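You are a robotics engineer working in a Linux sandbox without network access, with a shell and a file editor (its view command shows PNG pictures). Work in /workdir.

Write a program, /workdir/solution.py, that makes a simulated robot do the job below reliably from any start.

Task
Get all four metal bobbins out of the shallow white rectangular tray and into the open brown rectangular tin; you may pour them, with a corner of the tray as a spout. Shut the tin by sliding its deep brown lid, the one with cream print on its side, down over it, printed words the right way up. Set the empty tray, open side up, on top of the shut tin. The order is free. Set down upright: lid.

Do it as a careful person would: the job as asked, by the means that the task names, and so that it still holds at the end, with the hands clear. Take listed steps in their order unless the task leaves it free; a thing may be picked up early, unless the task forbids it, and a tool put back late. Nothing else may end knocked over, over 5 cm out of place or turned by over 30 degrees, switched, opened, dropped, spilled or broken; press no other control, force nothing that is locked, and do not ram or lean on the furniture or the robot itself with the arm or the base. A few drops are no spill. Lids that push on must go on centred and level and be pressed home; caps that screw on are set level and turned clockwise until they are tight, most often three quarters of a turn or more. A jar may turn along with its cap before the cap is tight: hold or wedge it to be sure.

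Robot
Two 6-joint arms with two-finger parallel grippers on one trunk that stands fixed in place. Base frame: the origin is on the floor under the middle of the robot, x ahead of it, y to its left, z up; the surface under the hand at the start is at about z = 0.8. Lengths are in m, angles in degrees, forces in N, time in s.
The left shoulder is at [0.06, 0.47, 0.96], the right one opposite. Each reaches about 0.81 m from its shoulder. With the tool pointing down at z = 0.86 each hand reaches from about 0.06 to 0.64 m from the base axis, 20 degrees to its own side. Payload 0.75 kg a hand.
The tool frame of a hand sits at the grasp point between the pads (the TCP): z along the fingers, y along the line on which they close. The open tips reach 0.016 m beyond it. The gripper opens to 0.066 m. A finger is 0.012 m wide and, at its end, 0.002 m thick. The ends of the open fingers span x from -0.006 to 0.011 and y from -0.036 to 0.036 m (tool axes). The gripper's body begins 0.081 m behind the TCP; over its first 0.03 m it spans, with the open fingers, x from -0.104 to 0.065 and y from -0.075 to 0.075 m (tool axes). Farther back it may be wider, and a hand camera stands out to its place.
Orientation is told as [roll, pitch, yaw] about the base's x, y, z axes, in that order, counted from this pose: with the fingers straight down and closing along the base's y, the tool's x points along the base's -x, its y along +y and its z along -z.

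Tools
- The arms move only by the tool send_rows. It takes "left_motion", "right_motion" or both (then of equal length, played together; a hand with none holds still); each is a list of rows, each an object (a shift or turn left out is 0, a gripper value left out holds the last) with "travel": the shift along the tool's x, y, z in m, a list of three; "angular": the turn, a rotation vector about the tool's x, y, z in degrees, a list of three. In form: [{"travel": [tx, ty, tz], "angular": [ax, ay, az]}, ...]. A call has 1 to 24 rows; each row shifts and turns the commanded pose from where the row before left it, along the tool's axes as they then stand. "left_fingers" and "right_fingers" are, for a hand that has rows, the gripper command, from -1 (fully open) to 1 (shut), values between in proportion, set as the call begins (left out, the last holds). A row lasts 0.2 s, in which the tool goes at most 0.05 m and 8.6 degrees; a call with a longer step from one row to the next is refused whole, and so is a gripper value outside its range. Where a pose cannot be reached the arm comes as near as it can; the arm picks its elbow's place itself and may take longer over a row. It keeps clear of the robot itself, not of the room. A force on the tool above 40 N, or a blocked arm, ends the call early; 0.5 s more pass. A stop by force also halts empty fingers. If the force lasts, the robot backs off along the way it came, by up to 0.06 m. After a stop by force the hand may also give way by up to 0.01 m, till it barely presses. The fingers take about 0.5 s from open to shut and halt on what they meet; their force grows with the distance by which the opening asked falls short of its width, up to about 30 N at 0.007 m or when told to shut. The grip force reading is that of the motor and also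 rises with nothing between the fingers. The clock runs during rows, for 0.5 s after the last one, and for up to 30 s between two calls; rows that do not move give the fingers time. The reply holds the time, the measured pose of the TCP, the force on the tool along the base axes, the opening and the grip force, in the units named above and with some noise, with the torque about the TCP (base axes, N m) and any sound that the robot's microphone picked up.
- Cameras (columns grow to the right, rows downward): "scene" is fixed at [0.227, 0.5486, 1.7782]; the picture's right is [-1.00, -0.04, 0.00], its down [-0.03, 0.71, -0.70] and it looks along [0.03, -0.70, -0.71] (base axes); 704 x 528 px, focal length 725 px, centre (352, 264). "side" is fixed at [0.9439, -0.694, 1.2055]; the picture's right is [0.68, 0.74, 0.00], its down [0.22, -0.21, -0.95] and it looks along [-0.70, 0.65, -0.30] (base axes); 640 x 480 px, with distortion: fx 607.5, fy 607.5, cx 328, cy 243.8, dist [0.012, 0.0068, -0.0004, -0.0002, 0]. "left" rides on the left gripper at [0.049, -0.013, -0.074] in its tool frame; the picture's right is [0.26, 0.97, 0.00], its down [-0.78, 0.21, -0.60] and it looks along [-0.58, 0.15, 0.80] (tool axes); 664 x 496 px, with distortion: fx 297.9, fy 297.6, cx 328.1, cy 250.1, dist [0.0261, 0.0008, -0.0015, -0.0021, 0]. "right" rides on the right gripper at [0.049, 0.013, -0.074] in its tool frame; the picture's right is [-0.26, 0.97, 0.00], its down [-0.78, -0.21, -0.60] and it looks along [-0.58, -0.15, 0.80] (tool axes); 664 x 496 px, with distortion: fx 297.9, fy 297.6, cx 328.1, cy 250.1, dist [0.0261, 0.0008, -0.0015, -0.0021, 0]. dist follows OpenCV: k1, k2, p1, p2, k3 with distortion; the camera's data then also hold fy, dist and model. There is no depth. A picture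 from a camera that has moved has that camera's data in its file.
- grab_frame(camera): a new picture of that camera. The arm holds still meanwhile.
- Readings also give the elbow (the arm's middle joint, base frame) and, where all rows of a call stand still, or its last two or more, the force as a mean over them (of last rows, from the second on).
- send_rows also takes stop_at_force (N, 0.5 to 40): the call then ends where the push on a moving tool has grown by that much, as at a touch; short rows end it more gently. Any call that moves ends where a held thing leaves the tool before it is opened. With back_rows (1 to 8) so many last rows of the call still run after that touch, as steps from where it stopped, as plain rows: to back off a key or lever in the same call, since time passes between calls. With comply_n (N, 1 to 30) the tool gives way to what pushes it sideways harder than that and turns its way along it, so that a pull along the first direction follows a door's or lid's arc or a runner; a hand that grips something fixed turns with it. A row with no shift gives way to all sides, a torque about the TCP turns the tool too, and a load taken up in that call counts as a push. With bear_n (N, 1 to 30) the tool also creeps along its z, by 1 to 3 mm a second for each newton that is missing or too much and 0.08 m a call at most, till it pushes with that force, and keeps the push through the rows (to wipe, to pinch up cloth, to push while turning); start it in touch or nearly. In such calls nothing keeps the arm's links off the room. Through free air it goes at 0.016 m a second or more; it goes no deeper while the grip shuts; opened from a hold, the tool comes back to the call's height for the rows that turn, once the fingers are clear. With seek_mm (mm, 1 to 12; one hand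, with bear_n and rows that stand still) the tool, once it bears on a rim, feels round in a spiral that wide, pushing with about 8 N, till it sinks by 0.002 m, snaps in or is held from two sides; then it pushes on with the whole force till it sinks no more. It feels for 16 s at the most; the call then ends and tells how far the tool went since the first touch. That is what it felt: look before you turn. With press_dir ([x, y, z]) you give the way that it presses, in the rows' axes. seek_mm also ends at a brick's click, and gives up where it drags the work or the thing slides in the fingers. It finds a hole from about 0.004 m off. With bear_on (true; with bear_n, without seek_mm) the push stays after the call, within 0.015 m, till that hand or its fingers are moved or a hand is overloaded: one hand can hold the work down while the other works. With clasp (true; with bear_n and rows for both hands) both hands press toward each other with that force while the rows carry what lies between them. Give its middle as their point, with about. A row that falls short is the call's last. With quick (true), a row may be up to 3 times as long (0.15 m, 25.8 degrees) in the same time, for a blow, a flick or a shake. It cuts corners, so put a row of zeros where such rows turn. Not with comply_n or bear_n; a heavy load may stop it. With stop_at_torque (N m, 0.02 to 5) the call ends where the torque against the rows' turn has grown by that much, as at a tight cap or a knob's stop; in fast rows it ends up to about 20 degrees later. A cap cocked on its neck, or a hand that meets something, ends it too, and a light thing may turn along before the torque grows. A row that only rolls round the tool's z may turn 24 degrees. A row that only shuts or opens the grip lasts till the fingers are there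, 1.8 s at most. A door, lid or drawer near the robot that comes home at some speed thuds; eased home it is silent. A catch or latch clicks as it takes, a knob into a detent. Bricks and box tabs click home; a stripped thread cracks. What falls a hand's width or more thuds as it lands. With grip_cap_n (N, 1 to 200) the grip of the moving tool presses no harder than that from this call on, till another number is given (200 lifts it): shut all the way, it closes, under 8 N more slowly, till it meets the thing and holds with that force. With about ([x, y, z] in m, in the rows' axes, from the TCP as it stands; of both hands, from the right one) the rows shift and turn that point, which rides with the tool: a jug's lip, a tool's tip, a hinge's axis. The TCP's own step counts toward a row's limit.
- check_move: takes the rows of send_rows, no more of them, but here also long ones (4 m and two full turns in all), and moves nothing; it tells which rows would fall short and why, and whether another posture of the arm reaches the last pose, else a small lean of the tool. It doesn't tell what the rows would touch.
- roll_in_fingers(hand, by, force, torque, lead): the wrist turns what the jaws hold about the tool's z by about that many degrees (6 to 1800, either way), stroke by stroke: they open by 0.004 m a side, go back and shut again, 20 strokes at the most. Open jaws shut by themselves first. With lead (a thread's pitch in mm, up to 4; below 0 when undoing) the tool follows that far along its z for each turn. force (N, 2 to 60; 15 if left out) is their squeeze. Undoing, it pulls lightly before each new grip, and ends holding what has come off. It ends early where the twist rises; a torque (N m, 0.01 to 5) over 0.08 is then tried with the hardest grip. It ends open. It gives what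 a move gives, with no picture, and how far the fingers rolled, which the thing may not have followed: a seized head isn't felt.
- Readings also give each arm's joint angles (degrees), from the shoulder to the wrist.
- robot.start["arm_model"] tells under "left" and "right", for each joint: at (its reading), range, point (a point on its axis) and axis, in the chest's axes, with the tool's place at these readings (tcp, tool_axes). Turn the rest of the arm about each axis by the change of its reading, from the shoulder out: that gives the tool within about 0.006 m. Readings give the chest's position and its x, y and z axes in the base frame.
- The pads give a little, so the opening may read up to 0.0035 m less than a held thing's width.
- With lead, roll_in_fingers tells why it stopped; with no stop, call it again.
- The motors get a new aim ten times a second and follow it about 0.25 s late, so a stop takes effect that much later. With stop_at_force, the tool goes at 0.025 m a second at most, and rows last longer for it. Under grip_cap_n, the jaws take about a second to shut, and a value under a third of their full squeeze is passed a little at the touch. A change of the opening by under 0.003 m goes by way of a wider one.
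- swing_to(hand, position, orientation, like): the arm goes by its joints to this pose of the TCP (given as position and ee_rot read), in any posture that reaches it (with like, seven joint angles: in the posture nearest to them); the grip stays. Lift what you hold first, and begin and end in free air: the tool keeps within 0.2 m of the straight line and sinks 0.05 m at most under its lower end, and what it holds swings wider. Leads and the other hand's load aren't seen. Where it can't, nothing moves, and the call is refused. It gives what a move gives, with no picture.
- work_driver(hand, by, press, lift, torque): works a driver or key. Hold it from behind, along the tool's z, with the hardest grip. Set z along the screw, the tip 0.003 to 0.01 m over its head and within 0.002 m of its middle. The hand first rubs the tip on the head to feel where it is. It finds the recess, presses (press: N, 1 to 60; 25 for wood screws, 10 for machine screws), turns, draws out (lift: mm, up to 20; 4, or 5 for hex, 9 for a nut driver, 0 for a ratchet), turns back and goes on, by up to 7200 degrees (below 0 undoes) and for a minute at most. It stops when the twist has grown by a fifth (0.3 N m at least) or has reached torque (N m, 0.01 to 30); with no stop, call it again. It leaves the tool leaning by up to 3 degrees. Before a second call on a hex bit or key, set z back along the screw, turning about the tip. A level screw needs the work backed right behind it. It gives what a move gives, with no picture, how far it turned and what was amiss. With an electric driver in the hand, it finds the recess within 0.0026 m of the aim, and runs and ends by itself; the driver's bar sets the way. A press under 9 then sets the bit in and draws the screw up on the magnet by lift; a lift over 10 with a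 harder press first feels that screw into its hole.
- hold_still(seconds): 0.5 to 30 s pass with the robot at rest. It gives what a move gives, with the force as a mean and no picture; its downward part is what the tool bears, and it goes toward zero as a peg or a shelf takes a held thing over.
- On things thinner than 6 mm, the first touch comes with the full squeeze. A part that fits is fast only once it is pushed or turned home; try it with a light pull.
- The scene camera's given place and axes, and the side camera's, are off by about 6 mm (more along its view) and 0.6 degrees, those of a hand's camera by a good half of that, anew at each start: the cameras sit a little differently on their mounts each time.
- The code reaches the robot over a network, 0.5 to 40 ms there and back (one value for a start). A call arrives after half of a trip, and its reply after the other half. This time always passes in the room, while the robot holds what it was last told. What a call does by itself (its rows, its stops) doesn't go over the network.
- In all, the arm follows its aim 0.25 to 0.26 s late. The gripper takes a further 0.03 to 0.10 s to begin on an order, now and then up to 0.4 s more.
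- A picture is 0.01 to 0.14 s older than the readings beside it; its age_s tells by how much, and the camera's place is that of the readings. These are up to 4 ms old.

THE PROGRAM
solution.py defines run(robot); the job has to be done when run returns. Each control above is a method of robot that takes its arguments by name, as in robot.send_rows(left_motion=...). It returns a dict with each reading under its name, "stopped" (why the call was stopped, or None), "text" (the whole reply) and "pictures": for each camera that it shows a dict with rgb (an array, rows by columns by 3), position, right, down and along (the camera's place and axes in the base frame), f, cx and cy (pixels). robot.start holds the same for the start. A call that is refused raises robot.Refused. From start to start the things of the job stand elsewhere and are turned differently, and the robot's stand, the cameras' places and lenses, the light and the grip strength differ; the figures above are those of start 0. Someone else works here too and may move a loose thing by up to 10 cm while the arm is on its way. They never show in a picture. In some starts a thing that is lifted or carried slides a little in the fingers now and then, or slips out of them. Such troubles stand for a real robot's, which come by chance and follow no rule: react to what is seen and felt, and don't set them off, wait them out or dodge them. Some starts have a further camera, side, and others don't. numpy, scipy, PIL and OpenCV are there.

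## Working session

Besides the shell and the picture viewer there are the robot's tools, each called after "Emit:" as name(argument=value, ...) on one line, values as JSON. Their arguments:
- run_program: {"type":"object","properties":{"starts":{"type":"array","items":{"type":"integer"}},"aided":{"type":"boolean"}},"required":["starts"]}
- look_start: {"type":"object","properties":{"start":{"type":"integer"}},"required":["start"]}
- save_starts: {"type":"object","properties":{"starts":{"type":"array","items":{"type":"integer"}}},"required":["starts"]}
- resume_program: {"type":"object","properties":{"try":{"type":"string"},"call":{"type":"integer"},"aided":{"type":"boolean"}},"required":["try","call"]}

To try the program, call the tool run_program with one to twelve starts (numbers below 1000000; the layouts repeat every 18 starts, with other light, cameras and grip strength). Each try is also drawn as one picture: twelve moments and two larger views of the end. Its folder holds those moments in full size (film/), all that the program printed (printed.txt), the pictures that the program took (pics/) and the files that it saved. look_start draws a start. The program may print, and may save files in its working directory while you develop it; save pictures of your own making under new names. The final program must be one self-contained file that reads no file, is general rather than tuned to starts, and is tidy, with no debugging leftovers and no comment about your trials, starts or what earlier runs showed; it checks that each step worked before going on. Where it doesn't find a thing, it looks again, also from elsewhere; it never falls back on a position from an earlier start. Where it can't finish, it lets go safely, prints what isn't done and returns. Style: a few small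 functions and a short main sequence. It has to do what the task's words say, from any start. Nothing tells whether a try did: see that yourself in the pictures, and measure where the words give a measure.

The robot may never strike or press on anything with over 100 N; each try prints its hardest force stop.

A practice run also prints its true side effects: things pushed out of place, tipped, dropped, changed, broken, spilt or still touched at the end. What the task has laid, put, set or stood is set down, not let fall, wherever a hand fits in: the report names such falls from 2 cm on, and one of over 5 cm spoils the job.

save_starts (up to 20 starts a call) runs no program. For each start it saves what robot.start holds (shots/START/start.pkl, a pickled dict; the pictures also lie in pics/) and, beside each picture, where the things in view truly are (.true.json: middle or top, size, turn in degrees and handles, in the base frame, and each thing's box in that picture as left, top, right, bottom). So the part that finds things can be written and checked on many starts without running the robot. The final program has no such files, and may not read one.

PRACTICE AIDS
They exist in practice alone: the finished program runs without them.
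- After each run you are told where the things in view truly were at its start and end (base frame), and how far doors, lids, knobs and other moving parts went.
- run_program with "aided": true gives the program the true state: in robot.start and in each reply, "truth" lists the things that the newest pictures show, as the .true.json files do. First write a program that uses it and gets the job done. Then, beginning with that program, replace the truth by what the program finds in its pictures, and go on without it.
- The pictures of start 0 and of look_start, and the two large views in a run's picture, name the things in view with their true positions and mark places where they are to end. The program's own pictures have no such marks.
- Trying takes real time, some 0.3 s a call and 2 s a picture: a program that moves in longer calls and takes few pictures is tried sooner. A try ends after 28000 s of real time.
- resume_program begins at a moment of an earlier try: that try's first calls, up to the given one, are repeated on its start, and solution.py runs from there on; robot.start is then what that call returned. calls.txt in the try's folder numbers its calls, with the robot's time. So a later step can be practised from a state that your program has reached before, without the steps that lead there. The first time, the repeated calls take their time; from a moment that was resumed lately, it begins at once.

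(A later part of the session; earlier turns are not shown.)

```bash
cd /workdir; cat src/c_vision.py src/d_world.py
```

```text
# ---------------------------------------------------------------- pictures

# Weights on log(r, g, b) that make a thing stand out: from the table, and else from other things.
BROWN = np.float32([[2, -2.6, .2], [-.5, 0, 0]])
WHITE = np.float32([[-1, 0, 1.3]])
DARK = np.float32([[-.35, -.35, -.1]])
SIDES = np.array([[1., 0, 0], [0, 1, 0], [-1, 0, 0], [0, -1, 0]])
WALL, FLOOR = .003, .004
EDGE_ON, MIRROR = -.04, .36  # a glossy wall seen between these cosines mirrors the table


class Box:
    """A thing with a rounded rectangular outline; its frame is in the middle of its foot.

    Each of its lines is (inset, height, low, high): it shows while the cosine between its
    side's normal and the line of sight lies between low and high.
    """

    def __init__(self, name, size, radius, tint, lines, hollow=False):
        self.name, self.size, self.radius = name, np.array(size), radius
        self.tint, self.lines, self.hollow = tint, lines, hollow
        self.rims = np.vstack([ring(size[0], size[1], radius, z) for z in (0, size[2])])
        self.sides = [(normal, normal * self.size / 2, np.cross(UP, normal),
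                       abs(np.cross(UP, normal) @ self.size) / 2 - radius - .001) for normal in SIDES]

    def gap(self, points):
        """Distance of points from the outline as seen from above, below zero inside."""
        beyond = np.abs(points[..., :2]) - self.size[:2] / 2 + self.radius
        return np.linalg.norm(np.maximum(beyond, 0), axis=-1) + np.minimum(beyond.max(-1), 0) - self.radius

    def clearance(self, points, inside=False):
        """Least distance of points from the walls, on their outer or inner side."""
        gaps = -self.gap(points) - WALL if inside else self.gap(points)
        return np.maximum(gaps, points[:, 2] - self.size[2]).min()

    def contour(self, eye):
        """Points and directions of the outline as seen from this place, and which of them surely show."""
        points, ways, sure = [], [], []
        for (normal, middle, way, half), (inset, z, low, high) in itertools.product(self.sides, self.lines):
            row = middle - inset * normal + z * UP + np.linspace(-half, half, int(half / .002) + 3)[:, None] * way
            facing = unit(eye - row) @ normal
            shows = (facing > low) & (facing < high)
            points.append(row[shows])
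            ways.append(np.tile(way, (shows.sum(), 1)))
            sure.append((facing[shows] < EDGE_ON) | (z < .02))
        for signs in itertools.product((1, -1), repeat=2) if self.size[2] > .03 else ():
            axis = np.r_[signs * (self.size[:2] / 2 - self.radius), 0]
            sight = unit(eye - axis - self.size / 2 * UP)
            facing = signs * sight[:2]
            if facing.prod() < 0 and facing.max() > MIRROR:
                normal = unit(np.cross(UP, sight))
                sign = np.sign(normal[:2] @ signs)
                heights = np.linspace(.004, self.size[2] - .006, 16)[:, None]
                points.append(axis + sign * self.radius * normal + heights * UP)
                ways.append(np.tile(sign * UP, (16, 1)))
                sure.append(np.ones(16, bool))
        return np.vstack(points), np.vstack(ways), np.concatenate(sure)


TIN = Box('tin', (.118, .05, .075), .005, BROWN, [(0, .0745, -1, .03), (WALL, .0745, .03, 1), (0, 0, MIRROR, 1)], True)
LID = Box('lid', (.126, .058, .074), .005, BROWN, [(0, .073, -1, .12), (0, 0, MIRROR, 1)])
LYING = Box('lid', (.126, .074, .058), .002, BROWN, [(0, .0575, -1, .12), (0, 0, MIRROR, 1)], None)
UPTURNED = Box('lid', LID.size, .005, BROWN, [(0, .0735, -1, .03), (WALL, .0735, .03, 1), (0, 0, MIRROR, 1)], True)
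TRAY = Box('tray', (.11, .075, .012), .007, WHITE, [(0, .0115, -1, 1)], True)
BOBBIN = Box('bobbin', (.021, .021, .011), .0105, WHITE, [])
LID_FORMS = [LID, LYING, UPTURNED]  # how the lid may land if it falls


class Fingers:
    """The fingers at an opening, in the tool frame, as their own camera sees them."""
    tint = DARK
    OUTLINE = np.array([[15.6, 17.6, -20], [8.3, 1.7, 16.4], [6, .1, 15.2], [-1.2, 0, 15.1], [-21.3, 5.6, -40]]) / 1000
    BLADE = np.array([[9.5, 3, 17.5], [7, -1, 16.5], [-2, -1, 16.5], [-2, 3, 16.5], [16.5, 19, -20],
                      [19, 1, -20], [-32, 7, -66], [-30, 30, -50], [17, 30, -40], [20, 5, -60]]) / 1000
    ROOT = np.array([[x, y, z] for x, z in ((18, -26), (24, -34), (28, -43), (30, -55), (0, -50))
                     for y in (3, 46)]) / 1000

    def __init__(self, width):
        self.parts, points, ways = [], [], []
        for sign in (-1, 1):
            outline, *parts = [(part + [0, width / 2, 0]) * [1, sign, 1]
                               for part in (self.OUTLINE, self.BLADE, self.ROOT)]
            self.parts += parts
            for first, count in ((0, 14), (2, 6), (3, 14)):
                way = outline[first + 1] - outline[first]
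                points.append(outline[first] + way * np.linspace(.12, .88, count)[:, None])
                ways.append(np.tile(sign * unit(way), (count, 1)))
        self.edges = np.vstack(points), np.vstack(ways), np.ones(sum(map(len, points)), bool)

    def contour(self, eye):
        return self.edges


def sample(image, pixels, outside=0):
    rows = pixels.reshape(len(pixels), -1, 2).astype(np.float32)
    values = cv2.remap(image, rows, None, cv2.INTER_LINEAR, borderValue=outside)
    return values.reshape(pixels.shape[:-1] + image.shape[2:])


class View:
    """A picture with the lens distortion taken out."""

    def __init__(self, camera, picture, arm=None):
        self.camera, self.arm = camera, arm
        self.angles = arm.q if arm else None
        self.given = pose(picture['position'])
        self.given[:3, :3] = Rot.from_matrix(np.c_[picture['right'], picture['down'], picture['along']]).as_matrix()
        self.focal = np.array([picture['f'], picture.get('fy', picture['f'])])
        self.centre = np.array([picture['cx'], picture['cy']]) - .5
        rgb = np.asarray(picture['rgb'])
        lens = np.c_[np.r_[np.diag(self.focal), [[0, 0]]], np.r_[self.centre, 1]]
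        maps = cv2.initUndistortRectifyMap(lens, np.array(picture.get('dist', [0.] * 5)), None, lens,
                                           rgb.shape[1::-1], cv2.CV_32FC1)
        self.rgb = np.float32(cv2.remap(rgb, *maps, cv2.INTER_CUBIC, borderMode=cv2.BORDER_REPLICATE))
        self.blind = cv2.remap(np.zeros(rgb.shape[:2], np.uint8), *maps, cv2.INTER_NEAREST, borderValue=1)

    def coarse(self, factor):
        """The same view with larger pixels, for what is very near."""
        view = copy.copy(self)
        view.rgb, blind = (cv2.resize(np.float32(image), None, fx=1 / factor, fy=1 / factor, interpolation=cv2.INTER_AREA)
                           for image in (self.rgb, self.blind))
        view.blind = np.uint8(blind > .5)
        view.focal, view.centre = self.focal / factor, (self.centre + .5) / factor - .5
        return view

    def pixels(self, M, points):
        """Where the points of a frame M (given in the camera's frame) show."""
        points = apply(M, points)
        return points[..., :2] / np.maximum(points[..., 2:], .004) * self.focal + self.centre

    def cover(self, M, points, margin=0):
        hull = cv2.convexHull(self.pixels(M, points).astype(np.int32))
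        cv2.fillConvexPoly(self.blind, hull, 1)
        cv2.polylines(self.blind, [hull], True, 1, 2 * margin + 1)

    def slopes(self, tint, blur):
        """Gradient of the tint, scaled to the height of a step."""
        level = cv2.GaussianBlur(np.log(self.rgb + 12) @ tint[0], (0, 0), blur)
        slopes = np.dstack([cv2.Sobel(level, -1, 1, 0), cv2.Sobel(level, -1, 0, 1)]) * (blur * 2.5 / 8)
        return slopes * (1 - self.blind[..., None])

    def outline(self, M, shape):
        """Points of the shape's outline, their pixels, the outward normals there and which surely show."""
        points, ways, sure = shape.contour(inv(M)[:3, 3])
        pixels = self.pixels(M, points)
        along = unit(self.pixels(M, points + ways * 1e-4) - pixels)
        return points, pixels, np.c_[-along[:, 1], along[:, 0]], sure

    def edges(self, pixels, normals, reach, tint):
        """For each pixel: how far along its normal the best edge is, its weight, and whether it is in sight."""
        steps = np.arange(-reach - 2, reach + 2.01, .5)
        across = np.c_[-normals[:, 1], normals[:, 0]][:, None, None] * np.array([-1.5, 0, 1.5])[:, None]
        strips = pixels[:, None, None] + steps[:, None, None] * normals[:, None, None] + across
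        rgb, blind = sample(self.rgb, strips).mean(2), sample(self.blind, strips, 1).max(2) > 0
        level = np.log(rgb + 12) @ tint.T
        jump = np.linalg.norm(rgb[:, 5:-3] - rgb[:, 3:-5], axis=2)
        contrast = jump / (np.linalg.norm(rgb[:, 4:-4], axis=2) + 40)
        merit = np.sqrt(np.clip((level[:, :-8] - level[:, 8:]).max(2) / .4, 0, 1) * np.clip(contrast / .12, 0, 1.5))
        merit *= ~(blind[:, :-8] | blind[:, 4:-4] | blind[:, 8:])
        merit[:, 1:-1] *= (jump[:, 1:-1] >= jump[:, :-2]) & (jump[:, 1:-1] > jump[:, 2:])
        merit[:, [0, -1]] = 0
        steps, rows = steps[4:-4], np.arange(len(pixels))
        best = np.maximum(np.argmax(merit * np.sqrt(jump) * np.exp(-.5 * (steps / reach) ** 2), 1), 1)
        before, peak, after = (jump[rows, best + k] for k in (-1, 0, 1))
        offsets = steps[best] + .25 * np.clip((before - after) / np.minimum(before - 2 * peak + after, -1e-6), -1, 1)
        weights = np.minimum(merit[rows, best], 1)
        return offsets, weights * (weights > .3), ~blind[:, blind.shape[1] // 2]

    def fit(self, shape, M, spread, reach, step=np.zeros(6), least=.55):
        """Fits the shape's outline to the edges, near the pose M with this covariance.

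        The share tells how much of the outline in sight, taken as at least this part of it, lies on edges.
        """
        prior = np.linalg.inv(spread)
        for reach in np.geomspace(reach, 2.5, 4).tolist() + [2.5]:
            T = M @ nudge(step)
            points, pixels, normals, sure = self.outline(T, shape)
            offsets, weights, in_sight = self.edges(pixels, normals, reach, shape.tint)
            seen = apply(T, points)
            pull = normals * self.focal
            pull = np.c_[pull, -np.sum(pull * seen[:, :2], 1) / seen[:, 2]] / seen[:, 2:] @ T[:3, :3]
            J = np.c_[pull, np.radians(np.cross(points, pull))]
            change, scale = np.zeros(6), max(reach / 4, .6)
            for slack in (3, 3, 1, 1, 1, 1):
                misses = offsets - J @ change
                trust = weights * np.where(sure, 1, .3) / (1 + (misses / scale / slack) ** 2) ** 2 / (2 * scale) ** 2
                information = J.T @ (trust[:, None] * J) + prior
                change = np.linalg.solve(information, J.T @ (trust * offsets) - prior @ step)
            step = step + change
        hits = (weights > 0) & (abs(misses) < .9)
        due = hits | sure
        return SimpleNamespace(step=step, spread=np.linalg.inv(information), strain=step @ prior @ step,
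                               points=points[hits], share=hits.sum() / max(np.sum(due & in_sight), least * due.sum()))

    def resembles(self, M, box):
        """Whether the top is white for the tray, brown and smooth for the lid, brown with edges for the tin."""
        pixels = self.pixels(M, grid(np.arange(-27, 28) * .002, np.arange(-10, 11) * .002, box.size[2]))
        level = np.log(sample(cv2.GaussianBlur(self.rgb, (0, 0), 1), pixels) + 12)
        level[sample(self.blind, pixels, 1) > 0] = np.nan
        red, green, blue = np.nanmedian(np.vstack([*level, np.zeros(3)]), 0)
        if box is TRAY:
            return abs(red - green) < .18 and abs(green - blue) < .3
        bends = np.concatenate([abs(np.diff(level.mean(2), 2, axis)).ravel() for axis in (0, 1)])
        return red >= green and box.hollow in (None, np.nanpercentile(np.r_[bends, 0], 95) > .06)

    def scan(self, eye, box, level, xs, ys, yaws):
        """How well the box, standing at this level, matches the picture on a grid of places and yaws."""
        feet = grid(xs, ys, level).reshape(-1, 3)
        distance = np.linalg.norm(feet.mean(0) + box.size * UP - eye[:3, 3])
        slopes = self.slopes(box.tint, max(1.3, .7 * (xs[1] - xs[0]) * self.focal[0] / distance))
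        scores = np.zeros((len(feet), len(yaws)))
        for k, yaw in enumerate(yaws):
            turn = spin(yaw)
            for normal, middle, way, half in box.sides:
                middles = feet + apply(turn, middle)
                facing = unit(eye[:3, 3] - middles - box.size / 2 * UP) @ apply(turn, normal)
                middles[:, 2] += box.size[2] * ((facing < MIRROR) | (box is TRAY))
                first, last = (self.pixels(inv(eye), middles + apply(turn, way) * end) for end in (-half, half))
                along = unit(last - first)
                row = first[:, None] + (last - first)[:, None] * np.linspace(0, 1, 6)[:, None]
                found = sample(slopes, np.clip(row, -9, 9999))
                scores[:, k] += np.clip(found[..., 0] * along[:, 1:] - found[..., 1] * along[:, :1], -.1, .3).mean(1)
        return scores.reshape(len(xs), len(ys), len(yaws))

    def search(self, eye, box, level, low, high, count):
        """The likeliest places (x, y, yaw) of the box between two corners of the table."""
        xs, ys = (np.arange(a, b, .007) for a, b in zip(low, high))
        yaws = np.arange(0, 180, 10)
        scores, places = self.scan(eye, box, level, xs, ys, yaws), []
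        fine = np.linspace(-1, 1, 9)
        for _ in range(count):
            i, j, k = np.unravel_index(scores.argmax(), scores.shape)
            scores[max(i - 2, 0):i + 3, max(j - 2, 0):j + 3] = -1
            axes = xs[i] + .008 * fine, ys[j] + .008 * fine, yaws[k] + 9 * fine
            best = np.unravel_index(self.scan(eye, box, level, *axes).argmax(), (9, 9, 9))
            places.append(np.array([axis[n] for axis, n in zip(axes, best)]))
        return places

    def bobbins(self, eye, middle, radius, least=.5):
        """Feet of the bobbins that stand around this place, known by their rim and their hole."""
        steps = np.arange(-radius, radius, .0005)
        feet = middle + grid(steps, steps, 0)
        pixels = self.pixels(inv(eye), feet + BOBBIN.size * UP)
        level = cv2.GaussianBlur(np.log(sample(self.rgb, pixels) + 12), (0, 0), 1)
        slopes = np.stack(np.gradient(level, axis=(0, 1)), -1) * (sample(self.blind, pixels, 1) == 0)[..., None, None]
        scores = 0
        for angle in np.linspace(0, np.pi, 16, endpoint=False):
            way = np.array([np.cos(angle), np.sin(angle)])
            edge = np.tanh((abs(slopes @ way) - abs(slopes @ [-way[1], way[0]])).mean(2) / .02)
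            for (size, weight), sign in itertools.product(((21, .7), (6.2, .3)), (1, -1)):
                scores += np.roll(edge, np.rint(sign * size * way).astype(int), (0, 1)) * weight / 32
        scores = cv2.GaussianBlur(scores, (0, 0), 1)
        peaks = (scores > least) & (scores == cv2.dilate(scores, cv2.getStructuringElement(cv2.MORPH_ELLIPSE, (69, 69))))
        return list(feet[peaks][np.argsort(-scores[peaks])])


# ---------------------------------------------------------------- what is known

def spreads(mm, degrees):
    return np.r_[np.ones(3) * mm / 1000, np.ones(3) * degrees]


class World:
    """Kalman filter over the places of the things and the errors of the arms and cameras."""

    def __init__(self):
        doubts = {'play': [.06, .12, .15, .2, .2, .2], 'scene': spreads([6, 6, 12], .7), 'side': spreads([6, 6, 12], .7)}
        for hand in ('left', 'right'):
            doubts[hand + ' joints'] = [.6, .8, 1, 2, 1.5, 2, 1, 1]
            doubts[hand] = spreads([4, 4, 6], .35)
        for box in (TIN, LID, TRAY):
            doubts[box.name] = [.03, .03, 15]
        ends = np.cumsum([len(doubt) for doubt in doubts.values()])
        self.slots = {name: np.arange(end - len(doubts[name]), end) for name, end in zip(doubts, ends)}
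        self.doubts = np.concatenate(list(doubts.values()))
        self.x, self.P = np.zeros(ends[-1]), np.diag(self.doubts ** 2)
        self.levels = {}  # foot heights of the things that have been found

    def forget(self, name, value):
        slots = self.slots[name]
        self.x[slots], self.P[slots], self.P[:, slots] = value, 0, 0
        self.P[slots, slots] = self.doubts[slots] ** 2

    def put(self, box, place, level=TABLE):
        self.forget(box.name, place)
        self.levels = {other: self.levels[other] for other in self.others(box)} | {box: level}

    def others(self, box):
        return [other for other in self.levels if other.name != box.name]

    def pose(self, box, x=None):
        place = (self.x if x is None else x)[self.slots[box.name]]
        return pose((*place[:2], self.levels[box]), (0, 0, place[2]))

    def joint_errors(self, arm, q, x=None):
        """True less read joint angles: fixed offsets, and sag under the arm's weight."""
        errors = (self.x if x is None else x)[self.slots[arm.hand + ' joints']]
        points = arm.chain.links(q)[1]
        levers = np.linalg.norm((points[4] - points[1:3])[:, :2], axis=1) / .3
        return errors[:6] + np.r_[0, errors[6:] * (levers - [1.5, 1]), 0, 0, 0]

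    def mount(self, view, x=None):
        """Pose of a hand's camera in its tool frame."""
        error = (self.x if x is None else x)[self.slots[view.camera]]
        return inv(view.arm.chain.forward(view.angles)) @ view.given @ nudge(error)

    def eye(self, view, x=None):
        """True pose of the camera that took this view."""
        x = self.x if x is None else x
        if not view.arm:
            return view.given @ nudge(x[self.slots[view.camera]])
        q = view.angles + self.joint_errors(view.arm, view.angles, x) + x[self.slots['play']]
        return view.arm.chain.forward(q) @ self.mount(view, x)

    def measure(self, view, shape, model, names, reach, step=np.zeros(6), floor=spreads([.25, .25, .4], [.5, .5, .15])):
        """Fits a shape whose pose in the camera is model(x); the result can be given to absorb."""
        M, H = model(self.x), np.zeros((6, len(self.x)))
        for slot in np.concatenate([self.slots[name] for name in names]):
            x = self.x.copy()
            x[slot] += self.doubts[slot] / 100
            H[:, slot] = twist(inv(M) @ model(x)) * 100 / self.doubts[slot]
        expected = H @ self.P @ H.T + np.diag(floor ** 2)
        fit = view.fit(shape, M, expected, reach, step)
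        fit.gain, fit.expected = self.P @ H.T @ np.linalg.inv(expected), expected
        return fit

    def absorb(self, fit):
        self.x = self.x + fit.gain @ fit.step
        self.P = self.P - fit.gain @ (fit.expected - fit.spread) @ fit.gain.T

    def measure_box(self, view, box, place=None):
        names = [box.name, view.camera] + (['play', view.camera + ' joints'] if view.arm else [])
        step = np.zeros(6)
        if place is not None:
            step = twist(inv(self.pose(box)) @ pose((*place[:2], self.levels[box]), (0, 0, place[2])))
            step[5] = wrap(step[5], 180)
        reach = max(5, .005 * view.focal[0] / (self.eye(view)[2, 3] - self.levels[box] - box.size[2]))
        fit = self.measure(view, box, lambda x: inv(self.eye(view, x)) @ self.pose(box, x), names, reach, step)
        if not view.resembles(inv(self.eye(view)) @ self.pose(box) @ nudge(fit.step), box):
            fit.share /= 2
        return fit

    def calibrate(self, view, fingers):
        """Finds how a hand's camera sits from the fingers in its picture, if they show clearly."""
        steps = np.arange(-15, 16) * .0006
        shifts = np.stack(np.meshgrid(steps, steps, steps[::2] * 1.7), -1).reshape(-1, 1, 3)
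        M = inv(self.mount(view))
        points, _, normals, _ = view.outline(M, fingers)
        slopes = sample(view.slopes(DARK, 2.5), view.pixels(M, points + shifts))
        shift = shifts[np.clip(-np.sum(slopes * normals, 2), 0, .4).mean(1).argmax(), 0]
        fit = self.measure(view, fingers, lambda x: inv(self.mount(view, x)), [view.camera], 4,
                           np.r_[shift, 0, 0, 0], spreads(.15, .2))
        if fit.share > .82:
            self.absorb(fit)
        return fit.share > .82

    def place(self, box):
        return self.x[self.slots[box.name]].copy()

    def suppose(self, view, box, place, level):
        """The fit that the box would have at a new place."""
        trial = copy.copy(self)
        trial.x, trial.P = self.x.copy(), self.P.copy()
        trial.put(box, place, level)
        return trial.measure_box(view, box)

    def guesses(self, view, box, level, low, high, count):
        """Free places in the view that look like the box, with their fits, the best first."""
        taken = [self.place(other) for other in self.others(box) if abs(self.levels[other] - level) < .01]
        found = [(place, self.suppose(view, box, place, level))
                 for place in view.search(self.eye(view), box, level, low, high, count)
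                 if all(apart(place, other) > .04 for other in taken)]
        return sorted(found, key=lambda guess: -merit(guess[1]))

    def likeliest(self, view, forms, level, near, radius):
        """Which of a box's forms the view shows best near a place."""
        def match(form):
            guesses = self.guesses(view, form, level, near[:2] - radius, near[:2] + radius, 2)
            return max((merit(fit) for _, fit in guesses), default=0)
        return max(forms, key=match) if forms[1:] else forms[0]

    def discover(self, view, box, level, near, radius):
        """Where the view surely shows the box near a place, or None."""
        for place, fit in self.guesses(view, box, level, near[:2] - radius, near[:2] + radius, 2):
            expected = self.levels.get(box) == level and apart(place, self.place(box)) < .04
            if sound(fit) and (expected or sides_seen(fit) > 2):
                place[2] = self.place(box)[2] + wrap(place[2] - self.place(box)[2], 180)
                return place
        return None

    def spot(self, view, box, near=None, radius=.13, level=None):
        """Looks for the box in a view, where it was and then around; tells whether it was seen."""
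        level = level or self.levels.get(box, TABLE)
        known = self.levels.get(box) == level
        fit = self.measure_box(view, box) if known else None
        if not (known and sound(fit)):
            place = self.discover(view, box, level, self.place(box) if near is None else near, radius) if radius else None
            if place is None:
                return False
            fit = self.measure_box(view, box, place) if known and apart(place, self.place(box)) < .04 else None
            if fit is None or not sound(fit):
                self.put(box, place, level)
                fit = self.measure_box(view, box)
        self.absorb(fit)
        return True


def merit(fit):
    return fit.share - fit.strain / 50


def sound(fit):
    return fit.share > .8 and fit.strain < 14


def sides_seen(fit):
    x, y = fit.points[:, :2].T
    return sum(np.sum((abs(along) < half) & (sign * across > 0)) > 5
               for along, across, half in ((x, y, .05), (y, x, .02)) for sign in (1, -1))
```

```bash
cd /workdir; cat src/e_cell.py
```

```text
# ---------------------------------------------------------------- looking and planning

AREA = np.array([[.15, -.62], [.66, .42]])  # the part of the table where things are sought
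CRUISE = TABLE + .1                         # at this height a hand and its load pass over everything
LOW = TABLE + .03                           # and at this one over the bare table
OPENINGS = {'lid': OPEN, 'tray': .022, 'bobbin': .033}  # to take a thing
RELEASES = {'lid': OPEN, 'tray': .010, 'bobbin': .030}  # and to let it go


def hand_points(opening):
    """Points on the fingers and on the face of the gripper's body, in the tool frame."""
    depths = np.arange(0, 86, 4)
    outer = np.interp(depths, [0, 36, 56, 97], [2, 18, 26, 42])
    fingers = [[2.5 + x * min(3.75 + .36 * depth, 25), sign * (opening * 500 + y * thick), 16 - depth]
               for depth, thick in zip(depths, outer) for x in (-1, 0, 1) for y in (0, 1) for sign in (-1, 1)]
    body = grid(np.linspace(-104, 65, 9), np.linspace(-75, 75, 8), -81).reshape(-1, 3)
    return np.vstack([fingers, body]) / 1000


def bulk(arm, T):
    """Points on the hand and its load, with the tool at this pose."""
    load = [apply(arm.held, arm.load.rims)] if arm.load else []
    return apply(T, np.vstack([hand_points(arm.width if arm.load else OPEN), *load]))


def flying(arm, T, level):
    """The pose, raised or lowered so that the hand or its load reaches down to this level."""
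    return shifted(T, UP * (level - bulk(arm, T)[:, 2].min()))


def stretching(arm, T):
    """Cost of a nearly straight arm, whose friction reads as a large force."""
    return (max(np.linalg.norm(arm.wrist(T)) - .53, 0) / .035) ** 2


def twisting(arm, T):
    """Cost of turning the wrist away from its middle and of stretching the arm."""
    return (wrap(heading(T @ FLIP) - bearing(arm.wrist(T))) / 120) ** 2 + stretching(arm, T)


def crowding(clearance):
    """Cost of passing things at this distance."""
    return max(.004 - clearance, 0) * 2000 + max(.012 - clearance, 0) * 50


def in_sight(arm, distance):
    """A place this far ahead of the tool that its camera sees past the fingers and their load."""
    if arm.load is LID:
        return .012, -.125 * arm.side, distance
    return .022 - .2 * distance, 0, distance


class Cell:
    """The robot with what it knows."""

    def __init__(self, robot):
        self.robot, self.world = robot, World()
        self.arms = [Arm(robot, self.world, hand) for hand in ('right', 'left')]
        self.overview = [View(camera, picture) for camera, picture in robot.start['pictures'].items()
                         if camera in ('scene', 'side')]
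        self.out = list(self.arms)  # the arms that are not parked
        self.surveyed = set()
        self.loose = 4              # bobbins that have not been put into the tin
        self.mishaps = 0            # since the last thing that went well

    def choose(self, options, what):
        """The cheapest option whose poses its arm reaches; after mishaps others get a chance too."""
        chance = np.random.default_rng(self.mishaps)
        for option in sorted(options, key=lambda option: option.cost + chance.random() * min(self.mishaps, 4) / 2):
            if all(option.arm.solve(T, 6) is not None for T in option.poses):
                return option
        raise OutOfReach(f'no arm reaches {what}')

    def holder(self, thing):
        return next((arm for arm in self.arms if arm.load is thing), None)

    def rise(self, arm, way=UP, level=CRUISE):
        missing = level - bulk(arm, arm.pose())[:, 2].min()
        if missing > 0:
            arm.withdraw(way, (missing + .005) / way[2])

    def skim(self, arm, goal):
        """Carries the load to a pose, low over the table, where a slip does no harm, till something is in the way."""
        way = [arm.pose(q) for q in np.linspace(arm.q, arm.need(goal), 13)[1:-1]]
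        low = list(itertools.takewhile(lambda T: arm.solve(T) is not None and self.clearance(bulk(arm, T)) > .025,
                                       [flying(arm, T, LOW) for T in way]))
        high = [flying(arm, T, CRUISE + .01) for T in way[len(low):]]
        if low:
            arm.travel(*low)
        self.rise(arm)
        arm.travel(*[T for T in high if arm.solve(T) is not None], goal)

    def unload(self, arm):
        """Notes that the load is no longer held, and where it was last; it has yet to be seen there."""
        T = arm.pose() @ arm.held
        if arm.load is not BOBBIN:
            self.world.forget(arm.load.name, (*T[:2, 3], heading(T)))
        arm.load = None

    def let_go(self, arm):
        arm.grip(RELEASES[arm.load.name])
        self.unload(arm)
        self.rise(arm, -arm.pose()[:3, 2])

    def park(self, arm):
        if arm in self.out:
            self.rise(arm)
            arm.travel(pinching((.33, .42 * arm.side, 1.09), 0))
            self.out.remove(arm)

    def use(self, arm):
        for other in self.arms:
            if other is not arm:
                self.park(other)
        self.out = [arm] if arm else []
        return arm

    def photo(self, camera, arm=None):
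        return View(camera, self.robot.grab_frame(camera=camera)['pictures'][camera], arm)

    def look_over(self):
        """Takes new pictures with the fixed cameras, with the empty hands out of the way."""
        self.use(next((arm for arm in self.arms if arm.load), None))
        self.overview = [self.photo(view.camera) for view in self.overview]

    def look(self, arm):
        """A view from the arm's camera, with the fingers and their load blanked out."""
        view = self.photo(arm.hand, arm)
        fingers = Fingers(arm.width)
        self.world.forget('play', 0)
        if not arm.calibrated and arm.opening == OPEN:
            arm.calibrated = self.world.calibrate(view, fingers)
        M = inv(self.world.mount(view))
        for part in fingers.parts:
            view.cover(M, part)
        if arm.load:
            if arm.load is not BOBBIN:
                self.follow_load(view, M)
            view.cover(M @ arm.held, arm.load.rims, 4)
        return view

    def follow_load(self, view, M):
        """Measures how the load has slid or turned between the fingertips."""
        arm = view.arm
        pinch = inv(arm.held) @ pose(PINCH - .005 * UP)
        slips = np.diag([.005, .0005, .006, 3 if arm.load is TRAY else .3, 6, .5]) / 100
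        ways = np.array([twist(pinch @ nudge(slip) @ inv(pinch)) for slip in slips]) * 100
        view = view.coarse(2)
        fit = max((view.fit(arm.load, M @ arm.held, ways.T @ ways, 14, sunk * ways[2] + turned * ways[4], .25)
                   for sunk in (0, .8, 1.6) for turned in (0, -1.2, 1.2)), key=merit)
        if fit.share > .55:
            arm.held = arm.held @ nudge(fit.step)

    def top(self, box):
        return apply(self.world.pose(box), box.size * UP)

    def overlook(self, arms, target, height, turn=0, like=None):
        """Brings a camera over a target, with the tool turned like a given pose if it can, and gives its view."""
        options = []
        for arm, lean, yaw in itertools.product(arms, (0, 10, 20, 30, 40), range(-180, 180, 20)):
            outward = arm.outward(target)
            T = pinching(target, bearing(outward) + turn) if like is None else like
            T = pose(turn=np.cross(outward, UP) * lean) @ spin(yaw) @ T
            T = shifted(T, target - apply(T, in_sight(arm, height)))
            T = max(T, flying(arm, T, CRUISE), key=lambda T: T[2, 3])
            cost = lean / 10 + abs(yaw) / 30 + np.linalg.norm(target - arm.shoulder) + 4 * (arm not in self.out)
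            options.append(SimpleNamespace(cost=cost + stretching(arm, T) / 2, arm=arm, poses=[T]))
        plan = self.choose(options, 'a place to look from')
        arm = self.use(plan.arm)
        arm.travel(plan.poses[0], opening=None if arm.load else OPEN)
        return self.look(arm)

    def hints(self, box):
        """Places and levels where the box may be: as last known, on another, as the fixed cameras suggest, all over."""
        last, level = self.world.place(box), self.world.levels.get(box, TABLE)
        if last.any():
            yield last, level
            yield from [(np.r_[self.top(other)[:2], last[2]], self.top(other)[2])
                        for other in self.world.others(box) if other is not TRAY]
            self.look_over()
        level = level if level < TABLE + .01 else TABLE
        guesses = [guess for view in self.overview for guess in self.world.guesses(view, box, level, *AREA, 5)[:2]]
        for place, fit in sorted(guesses, key=lambda guess: -guess[1].share):
            yield place, level
        for y in (-.2, 0, .2, -.4):
            yield np.array([.38, y, 0]), level

    def seek(self, forms, place, level, radius=.13):
        """Looks around a place with a hand's camera; gives the view that shows one of these forms, or None."""
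        target = np.r_[place[:2], level + forms[0].size[2]]
        for height, turn in ((.15, 0), (.2, 70), (.17, -30)):
            view = self.overlook(self.arms, target, height, like=pinching(target, wrap(place[2] + turn, 180)))
            box = self.world.likeliest(view, forms, level, place, radius)
            if view.arm.calibrated and self.world.spot(view, box, place, radius, level):
                return view
        return None

    def locate(self, box):
        """Finds the box; gives the view that shows it."""
        forms = LID_FORMS if box in LID_FORMS and self.world.place(box).any() else [box]
        for place, level in self.hints(box):
            with contextlib.suppress(OutOfReach):
                if view := self.seek(forms, place, level):
                    if box not in self.world.levels:
                        raise Trouble(f'the {box.name} has turned over')
                    return view
        raise Trouble(f'the {box.name} is not to be found')

    def know(self, *boxes):
        for box in boxes:
            if box not in self.world.levels and not self.holder(box):
                self.locate(box)

    def survey(self, arm, *boxes):
        """Looks at each box from several sides, once, which also shows the errors of that arm."""
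        for box in boxes:
            if (arm, box) not in self.surveyed:
                for height, turn in ((.2, -80), (.14, 80)):
                    self.watch(self.overlook([arm], self.top(box), height, turn), box)
                self.surveyed.add((arm, box))

    def watch(self, view, box):
        """Brings all known things up to date with a view; tells whether it shows the box."""
        return box in [other for other in sorted(self.world.levels, key=lambda other: other is not box)
                       if self.world.spot(view, other, radius=.13 if other is box else 0)]

    def confirm(self, arm, box, like, height=.125):
        """Takes a last look at the box before the hand goes there; it must be where it was."""
        before = self.world.pose(box)
        if not self.watch(self.overlook([arm], self.top(box), height, like=like), box):
            self.locate(box)
            self.watch(self.overlook([arm], self.top(box), height + .02, like=like), box)
        change = twist(inv(before) @ self.world.pose(box))
        if np.linalg.norm(change[:3]) > .015 or abs(change[5]) > 8:
            raise Trouble(f'the {box.name} has been moved')

    def clearance(self, points, but=None, inside=None):
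        """Least distance of points from the things on the table."""
        return min([1] + [box.clearance(apply(inv(self.world.pose(box)), points), box is inside)
                          for box in self.world.levels if box is not but])
```

```bash
cd /workdir; cat src/f_steps.py
```

```text
# ---------------------------------------------------------------- the job

# Where each box is pinched, and the yaw of the tool there, in its own frame.
PINCHES = {'lid': [((0, 0, .048), 0)],
           'tray': [((0, .036, .003), 0), ((0, -.036, .003), 0), ((.0535, 0, .003), 90), ((-.0535, 0, .003), 90)]}
WIDTHS = {'lid': (.053, .062), 'tray': (EMPTY, .006), 'bobbin': (.007, .0212)}  # as read when held
LEANS = range(-40, 41, 10)  # about the line on which the fingers close
SEAT = TABLE + .004  # height of the lid's foot on the shut tin
# The tilted lid's low corner is hooked over a corner of the tin. It nudges the tin along its length
# while that tilt is taken out, then across. Each row holds how far it has gone along and across
# and how deep it is (mm), and its tilt across and along (degrees).
HOOK = [(-12, -14, -18, 22, 9), (-11, -12, -4, 22, 9), (-9, -10, 7, 22, 9), (-6, -8, 12, 22, 9),
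        (-1, -7, 13, 22, 9), (2.5, -7, 13, 22, 8), (4, -7, 13, 22, 5.5), (5.5, -7, 13, 22, 3),
        (5, -6, 12, 22, 0), (4.5, -2, 10.5, 21, 0), (4.5, 2, 9.5, 18, 0), (4.5, 4, 9.5, 14, 0),
        (4.5, 5.5, 9.5, 10, 0), (4.5, 7, 10, 6.5, 0), (4.5, 7.5, 13, 3.5, 0), (4.5, 7, 19, 0, 0),
        (4, 6.5, 29, 0, 0), (4, 6.5, 41, 0, 0), (4, 6.5, 53, 0, 0), (4, 6.5, 63, 0, 0), (4, 6.5, 70, 0, 0), (4, 6.5, 75, 0, 0)]
# Fingertips that press on the lying lid's upper edge and go this way stand it up: beyond its middle, and high (mm).
ROLL = [(28, 57), (38, 58), (48, 57), (58, 54), (62, 46), (64, 38), (66, 30), (82, 30), (105, 36)]
# Let go on its edge like this, the upturned lid sinks onto its side with its mouth toward +y.
KEELED = pose((0, -.03, 0), (-55, 0, 0)) @ pose((0, -LID.size[1] / 2, 0))


def hooking():
    """The lid's paths onto the tin, in the tin's frame."""
    for sx, sy, flip in itertools.product((1, -1), (1, -1), (0, 180)):
        signs = np.array([sx, sy, -1])
        corner = TIN.size * signs * [-.5, -.5, -1]
        middle = pose((LID.size / 2 - WALL) * [sx, sy, 0]) @ spin(flip)
        yield [pose(corner + signs * row[:3] / 1000, (0, -sx * row[4], 0)) @ pose(turn=(sy * row[3], 0, 0)) @ middle
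               for row in HOOK]


def lowering(T):
    """The path straight down to a pose."""
    return [shifted(T, UP * gap) for gap in (.022, .012, .005, 0)]


def placings(arm, held, frame, paths):
    """Options to lead a held box along one of the paths, which are given in this frame."""
    for path in paths:
        tools = [frame @ step @ inv(held) for step in path]
        yield SimpleNamespace(cost=twisting(arm, tools[1]) + twisting(arm, tools[-1]), arm=arm, path=path,
                              poses=[shifted(tools[0], UP * .02), tools[-1]] + tools[::4])


def takings(cell, box, base, paths):
    """Options to pick the box up such that it can be led along one of the paths, given in the base's frame."""
    points = hand_points(OPENINGS[box.name])
    for (place, yaw), flip, lean in itertools.product(PINCHES[box.name], (0, 180), LEANS):
        grip = pinching(place, yaw + flip, apply(spin(yaw), (0, lean, 0)))
        T = cell.world.pose(box) @ grip
        cost = abs(lean) / 10 + yaw / 180 + crowding(cell.clearance(apply(T, points), box))
        for arm in cell.arms:
            for then in placings(arm, inv(grip), cell.world.pose(base), paths):
                yield SimpleNamespace(cost=cost + twisting(arm, T) + then.cost, arm=arm, grip=grip,
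                                      poses=[T, T @ pose(-.1 * UP), shifted(T, .1 * UP)] + then.poses)


def seize(cell, arm, thing, source, grip):
    """Brings the fingers down around a thing, shuts them and lifts it."""
    goal = source @ grip
    arm.approach(goal, -goal[:3, 2], CRUISE + .01 - goal[2, 3] if thing in (TRAY, BOBBIN) else .06, OPENINGS[thing.name])
    arm.settle(goal)
    arm.grip(0)
    low, high = WIDTHS[thing.name]
    if not low < arm.width < high:
        raise Trouble(f'the fingers missed the {thing.name}')
    arm.load, arm.held, arm.source = thing, inv(grip), source
    cell.world.levels.pop(thing, None)
    cell.rise(arm, level=LOW if thing is TRAY else CRUISE)


def take(cell, box, base, paths):
    """Picks the box up, unless it is held, for one of the paths; gives the arm that holds it."""
    cell.know(base, box)
    if not cell.holder(box):
        cell.survey(cell.choose(takings(cell, box, base, paths), f'the {box.name}').arm, base, box)
        plan = cell.choose(takings(cell, box, base, paths), f'the {box.name}')
        cell.confirm(plan.arm, box, plan.poses[0])
        seize(cell, plan.arm, box, cell.world.pose(box), plan.grip)
    return cell.holder(box)


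def set_down(cell, arm, path):
    """Leads the load along a path and lets it go where it rests at the end."""
    start = shifted(path[0], UP * max(.02, CRUISE - path[0][2, 3])) @ inv(arm.held)
    if arm.load is TRAY:
        cell.skim(arm, start)
    else:
        arm.travel(start)
    cell.look(arm)
    try:
        arm.glide([step @ inv(arm.held) for step in path])
    except Trouble:
        if (arm.pose() @ arm.held)[2, 3] > path[-1][2, 3] + .018:
            raise
    cell.let_go(arm)


def bring(cell, box, base, paths):
    """Takes the box and leads it along one of the paths onto the base."""
    world, arm = cell.world, take(cell, box, base, paths)
    plan = cell.choose(placings(arm, arm.held, world.pose(base), paths), f'the {base.name}')
    if box is LID:
        cell.confirm(arm, base, plan.poses[1])
    world.forget(base.name, world.place(base))
    set_down(cell, arm, world.pose(base) @ np.array(plan.path))


def fetch(cell, box, rest=np.eye(4)):
    """Moves a box to a roomy place within reach, and sets it down there in this pose."""
    cell.know(box)
    place = min(grid(np.arange(.34, .41, .03), np.arange(-.3, .31, .03), TABLE).reshape(-1, 3),
                key=lambda place: abs(place[1]) - 5 * min(cell.clearance(place[None], box), .12))
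    paths = [lowering(pose(place, (0, 0, yaw)) @ rest) for yaw in range(0, 360, 30)]
    arm = cell.holder(box) or take(cell, box, box, inv(cell.world.pose(box)) @ np.array(paths))
    set_down(cell, arm, cell.choose(placings(arm, arm.held, np.eye(4), paths), 'a free place').path)


def put_back(cell, arm):
    set_down(cell, cell.use(arm), lowering(arm.source))


def bobbin_grips(cell, arm, foot, others):
    """Options to pinch a bobbin."""
    points = hand_points(OPENINGS['bobbin'])
    for yaw, lean in itertools.product(cell.world.place(TRAY)[2] + np.arange(0, 360, 15), LEANS):
        T = pinching(foot + UP * (.003 + abs(lean) / 15000), yaw, apply(spin(yaw), (0, lean, 0)))
        near = apply(T, points)
        clearance = min([cell.clearance(near, inside=TRAY if foot[2] > TABLE else None)]
                        + [BOBBIN.clearance(near - other) for other in others if other is not foot])
        yield SimpleNamespace(cost=abs(lean) / 10 + twisting(arm, T) + crowding(clearance), arm=arm, foot=foot,
                              poses=[T, T @ pose(-.1 * UP), shifted(T, .1 * UP)])


def bobbin_drops(cell, arm):
    """Options to let a bobbin go deep in the tin."""
    tin = cell.world.pose(TIN)
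    points = np.vstack([hand_points(RELEASES['bobbin']), ring(.021, .021, .0105, .016) + PINCH * [1, 1, 0]])
    along = (-.014, .014)[cell.loose % 2]
    for yaw, lean, across, depth in itertools.product((90, -90), range(0, 41, 10), range(-9, 10, 3), (42, 34, 26, 18)):
        place = apply(tin, (along, across / 1000, TIN.size[2] - depth / 1000))
        T = pinching(place, heading(tin) + yaw, np.cross(arm.outward(place), UP) * lean)
        cost = lean / 10 - depth / 10 + twisting(arm, T) + crowding(cell.clearance(apply(T, points), inside=TIN) + .0005)
        yield SimpleNamespace(cost=cost, arm=arm, poses=[T, T @ pose(-.08 * UP)])


def bobbin_arm(cell, place):
    """The arm that gets from this place into the tin most easily."""
    options = []
    for arm in cell.arms:
        try:
            grip, drop = cell.choose(bobbin_grips(cell, arm, place, []), ''), cell.choose(bobbin_drops(cell, arm), '')
            options.append(SimpleNamespace(cost=grip.cost + drop.cost - (cell.out == [arm]), arm=arm, poses=[]))
        except OutOfReach:
            continue
    return cell.choose(options, 'both the bobbins and the tin').arm


def sightings(cell):
    """The feet of the bobbins that one view after another shows: in the tray, then on the table around."""
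    world = cell.world
    for turn in (None, -70, 70):
        view = cell.overlook(cell.arms, cell.top(TRAY), .12, turn) if turn else cell.locate(TRAY)
        tray = world.pose(TRAY) if cell.watch(view, TRAY) else None
        feet = [] if tray is None else view.bobbins(world.eye(view), apply(tray, FLOOR * UP), .075)
        yield [foot for foot in feet if TRAY.gap(apply(inv(tray), foot)) < -.009]
    for part, turn in itertools.product((.5, 0, 1), (-80, 80)):
        middle = part * world.pose(TIN)[:3, 3] + (1 - part) * world.pose(TRAY)[:3, 3]
        view = cell.overlook(cell.arms, middle, .2, turn)
        cell.watch(view, None)
        yield [foot for foot in view.bobbins(world.eye(view), np.r_[middle[:2], TABLE], .16)
               if TIN.gap(apply(inv(world.pose(TIN)), foot)) > .005]


def find_bobbins(cell):
    """Feet of bobbins that are not in the tin; the search goes on while some are not accounted for."""
    return next((feet for feet in sightings(cell) if feet or cell.loose <= 0), [])


def take_bobbin(cell, feet):
    """Picks up one of these bobbins."""
    arm = bobbin_arm(cell, np.mean(feet, 0))
    plan = cell.choose([grip for foot in feet for grip in bobbin_grips(cell, arm, foot, feet)], 'a bobbin')
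    cell.survey(arm, TIN, TRAY)
    view = cell.overlook([arm], plan.foot + BOBBIN.size * UP, .1, like=plan.poses[0])
    cell.watch(view, None)
    feet = view.bobbins(cell.world.eye(view), plan.foot, .022, .4)
    if not feet:
        raise Trouble('the bobbin is no longer there')
    cell.world.forget(TRAY.name, cell.world.place(TRAY))
    seize(cell, arm, BOBBIN, pose(feet[0]), shifted(plan.poses[0], -plan.foot))


def drop_bobbin(cell, arm):
    cell.confirm(arm, TIN, cell.choose(bobbin_drops(cell, arm), 'the tin').poses[0], .095)
    goal = cell.choose(bobbin_drops(cell, arm), 'the tin').poses[0]
    arm.approach(goal, -goal[:3, 2], .07)
    if len(cell.world.measure_box(cell.look(arm), TIN).points) < 6:
        raise Trouble('the tin is not around the fingers')
    cell.loose, cell.mishaps = cell.loose - 1, 0
    cell.let_go(arm)


def fill_tin(cell):
    cell.know(LID, TIN)
    while cell.loose > -4:
        if not cell.holder(BOBBIN):
            feet = find_bobbins(cell)
            if not feet:
                return
            take_bobbin(cell, feet)
        drop_bobbin(cell, cell.holder(BOBBIN))
    raise Trouble('the bobbins do not stay in the tin')


def rollings(cell):
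    """Options to roll the lying lid over one of its long edges, best over that toward +y."""
    lid, points = cell.world.pose(LYING), hand_points(OPEN)
    for arm, side, yaw, lean in itertools.product(cell.arms, (1, -1), (90, -90), (-30, -20, -10, 0, 10)):
        steps = [pinching((0, side * far / 1000, high / 1000), yaw, (side * lean, 0, 0)) for far, high in ROLL]
        path = lid @ np.array(steps)
        cost = 5 * (side < 0) + abs(lean + 3) / 5 + crowding(cell.clearance(apply(path[-2], points), LYING) - .01)
        yield SimpleNamespace(cost=cost + twisting(arm, path[0]) + twisting(arm, path[-1]), arm=arm, steps=steps,
                              poses=[shifted(path[0], .05 * UP), *path])


def right_lid(cell):
    """Gives a lid that has tumbled a quarter turn toward standing upright."""
    if UPTURNED in cell.world.levels or cell.holder(UPTURNED):
        fetch(cell, UPTURNED, KEELED)
    elif LYING in cell.world.levels:
        cell.survey(cell.choose(rollings(cell), 'the lid').arm, LYING)
        plan = cell.choose(rollings(cell), 'the lid')
        cell.confirm(plan.arm, LYING, plan.poses[1])
        path = cell.world.pose(LYING) @ np.array(plan.steps)
        plan.arm.approach(path[0], UP, .05)
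        del cell.world.levels[LYING]
        for goal in path[1:]:
            plan.arm.creep(goal)
        cell.rise(plan.arm)


def is_shut(cell):
    """Whether the lid stands home where the tin was, and the tin nowhere else."""
    world, place = cell.world, cell.world.place(LID)
    if cell.holder(LID) or apart(place, world.place(TIN)) > .04:
        return False
    world.levels.pop(TIN, None)
    if not cell.seek([LID], place, SEAT, .03):
        world.levels[TIN] = TABLE
        return False
    cell.look_over()
    hints = [hint for view in cell.overview for hint, fit in world.guesses(view, TIN, TABLE, place[:2] - .14, place[:2] + .14, 3)
             if sound(fit)]
    if any(cell.seek([TIN], hint, TABLE, .03) for hint in hints):
        del world.levels[LID]
    return LID in world.levels


def shut_tin(cell):
    right_lid(cell)
    if not is_shut(cell):
        bring(cell, LID, TIN, list(hooking()))
        if not is_shut(cell):
            raise Trouble('the tin is not shut')


def stack_tray(cell):
    bring(cell, TRAY, LID, [lowering(pose(LID.size * UP, (0, 0, flip))) for flip in (0, 180)])
    on_top = cell.seek([TRAY], cell.world.place(TRAY), cell.top(LID)[2], .03)
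    if not on_top or LID.gap(apply(inv(cell.world.pose(LID)), cell.top(TRAY))) > -.012:
        raise Trouble('the tray is not squarely on the tin')


def recover(cell):
    """Gets the hands clear after a mishap."""
    for arm in cell.out:
        if arm.load and arm.width < EMPTY:
            cell.unload(arm)
        if not arm.load and not arm.opening:
            arm.grip(min(arm.width + .012, OPEN))
        cell.rise(arm)


def persist(cell, step, movable):
    """Tries a step till it works.

    A load that has been no use is taken anew; where the arms do not reach, the movable box is fetched nearer.
    """
    cell.mishaps, too_far = 0, False
    while cell.mishaps < 12:
        try:
            recover(cell)
            holders = [arm for arm in cell.arms if arm.load]
            if holders and (too_far or cell.mishaps % 4 == 3):
                put_back(cell, holders[0])
            elif too_far:
                fetch(cell, movable)
            step(cell)
            return True
        except (Trouble, cell.robot.Refused) as error:
            print(error)
            cell.mishaps, too_far = cell.mishaps + 1, isinstance(error, OutOfReach) and not too_far
    return False


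def finish(cell):
    """Sets down what is still held and parks the arms."""
    regardless = contextlib.suppress(Trouble, cell.robot.Refused)
    with regardless:
        recover(cell)
    for arm in cell.arms:
        with regardless:
            if arm.load:
                put_back(cell, arm)
        with regardless:
            if arm.load:
                cell.let_go(arm)
    for arm in cell.arms * 2:
        with regardless:
            cell.park(arm)


def run(robot):
    cell = Cell(robot)
    steps = [(fill_tin, TRAY), (shut_tin, LID), (stack_tray, TRAY)]
    while steps and persist(cell, *steps[0]):
        steps.pop(0)
    finish(cell)
    if cell.loose > 0:
        print(f'not done: {cell.loose} of the bobbins were not seen into the tin')
    for step, _ in steps:
        print('not done:', step.__name__.replace('_', ' the '))
```

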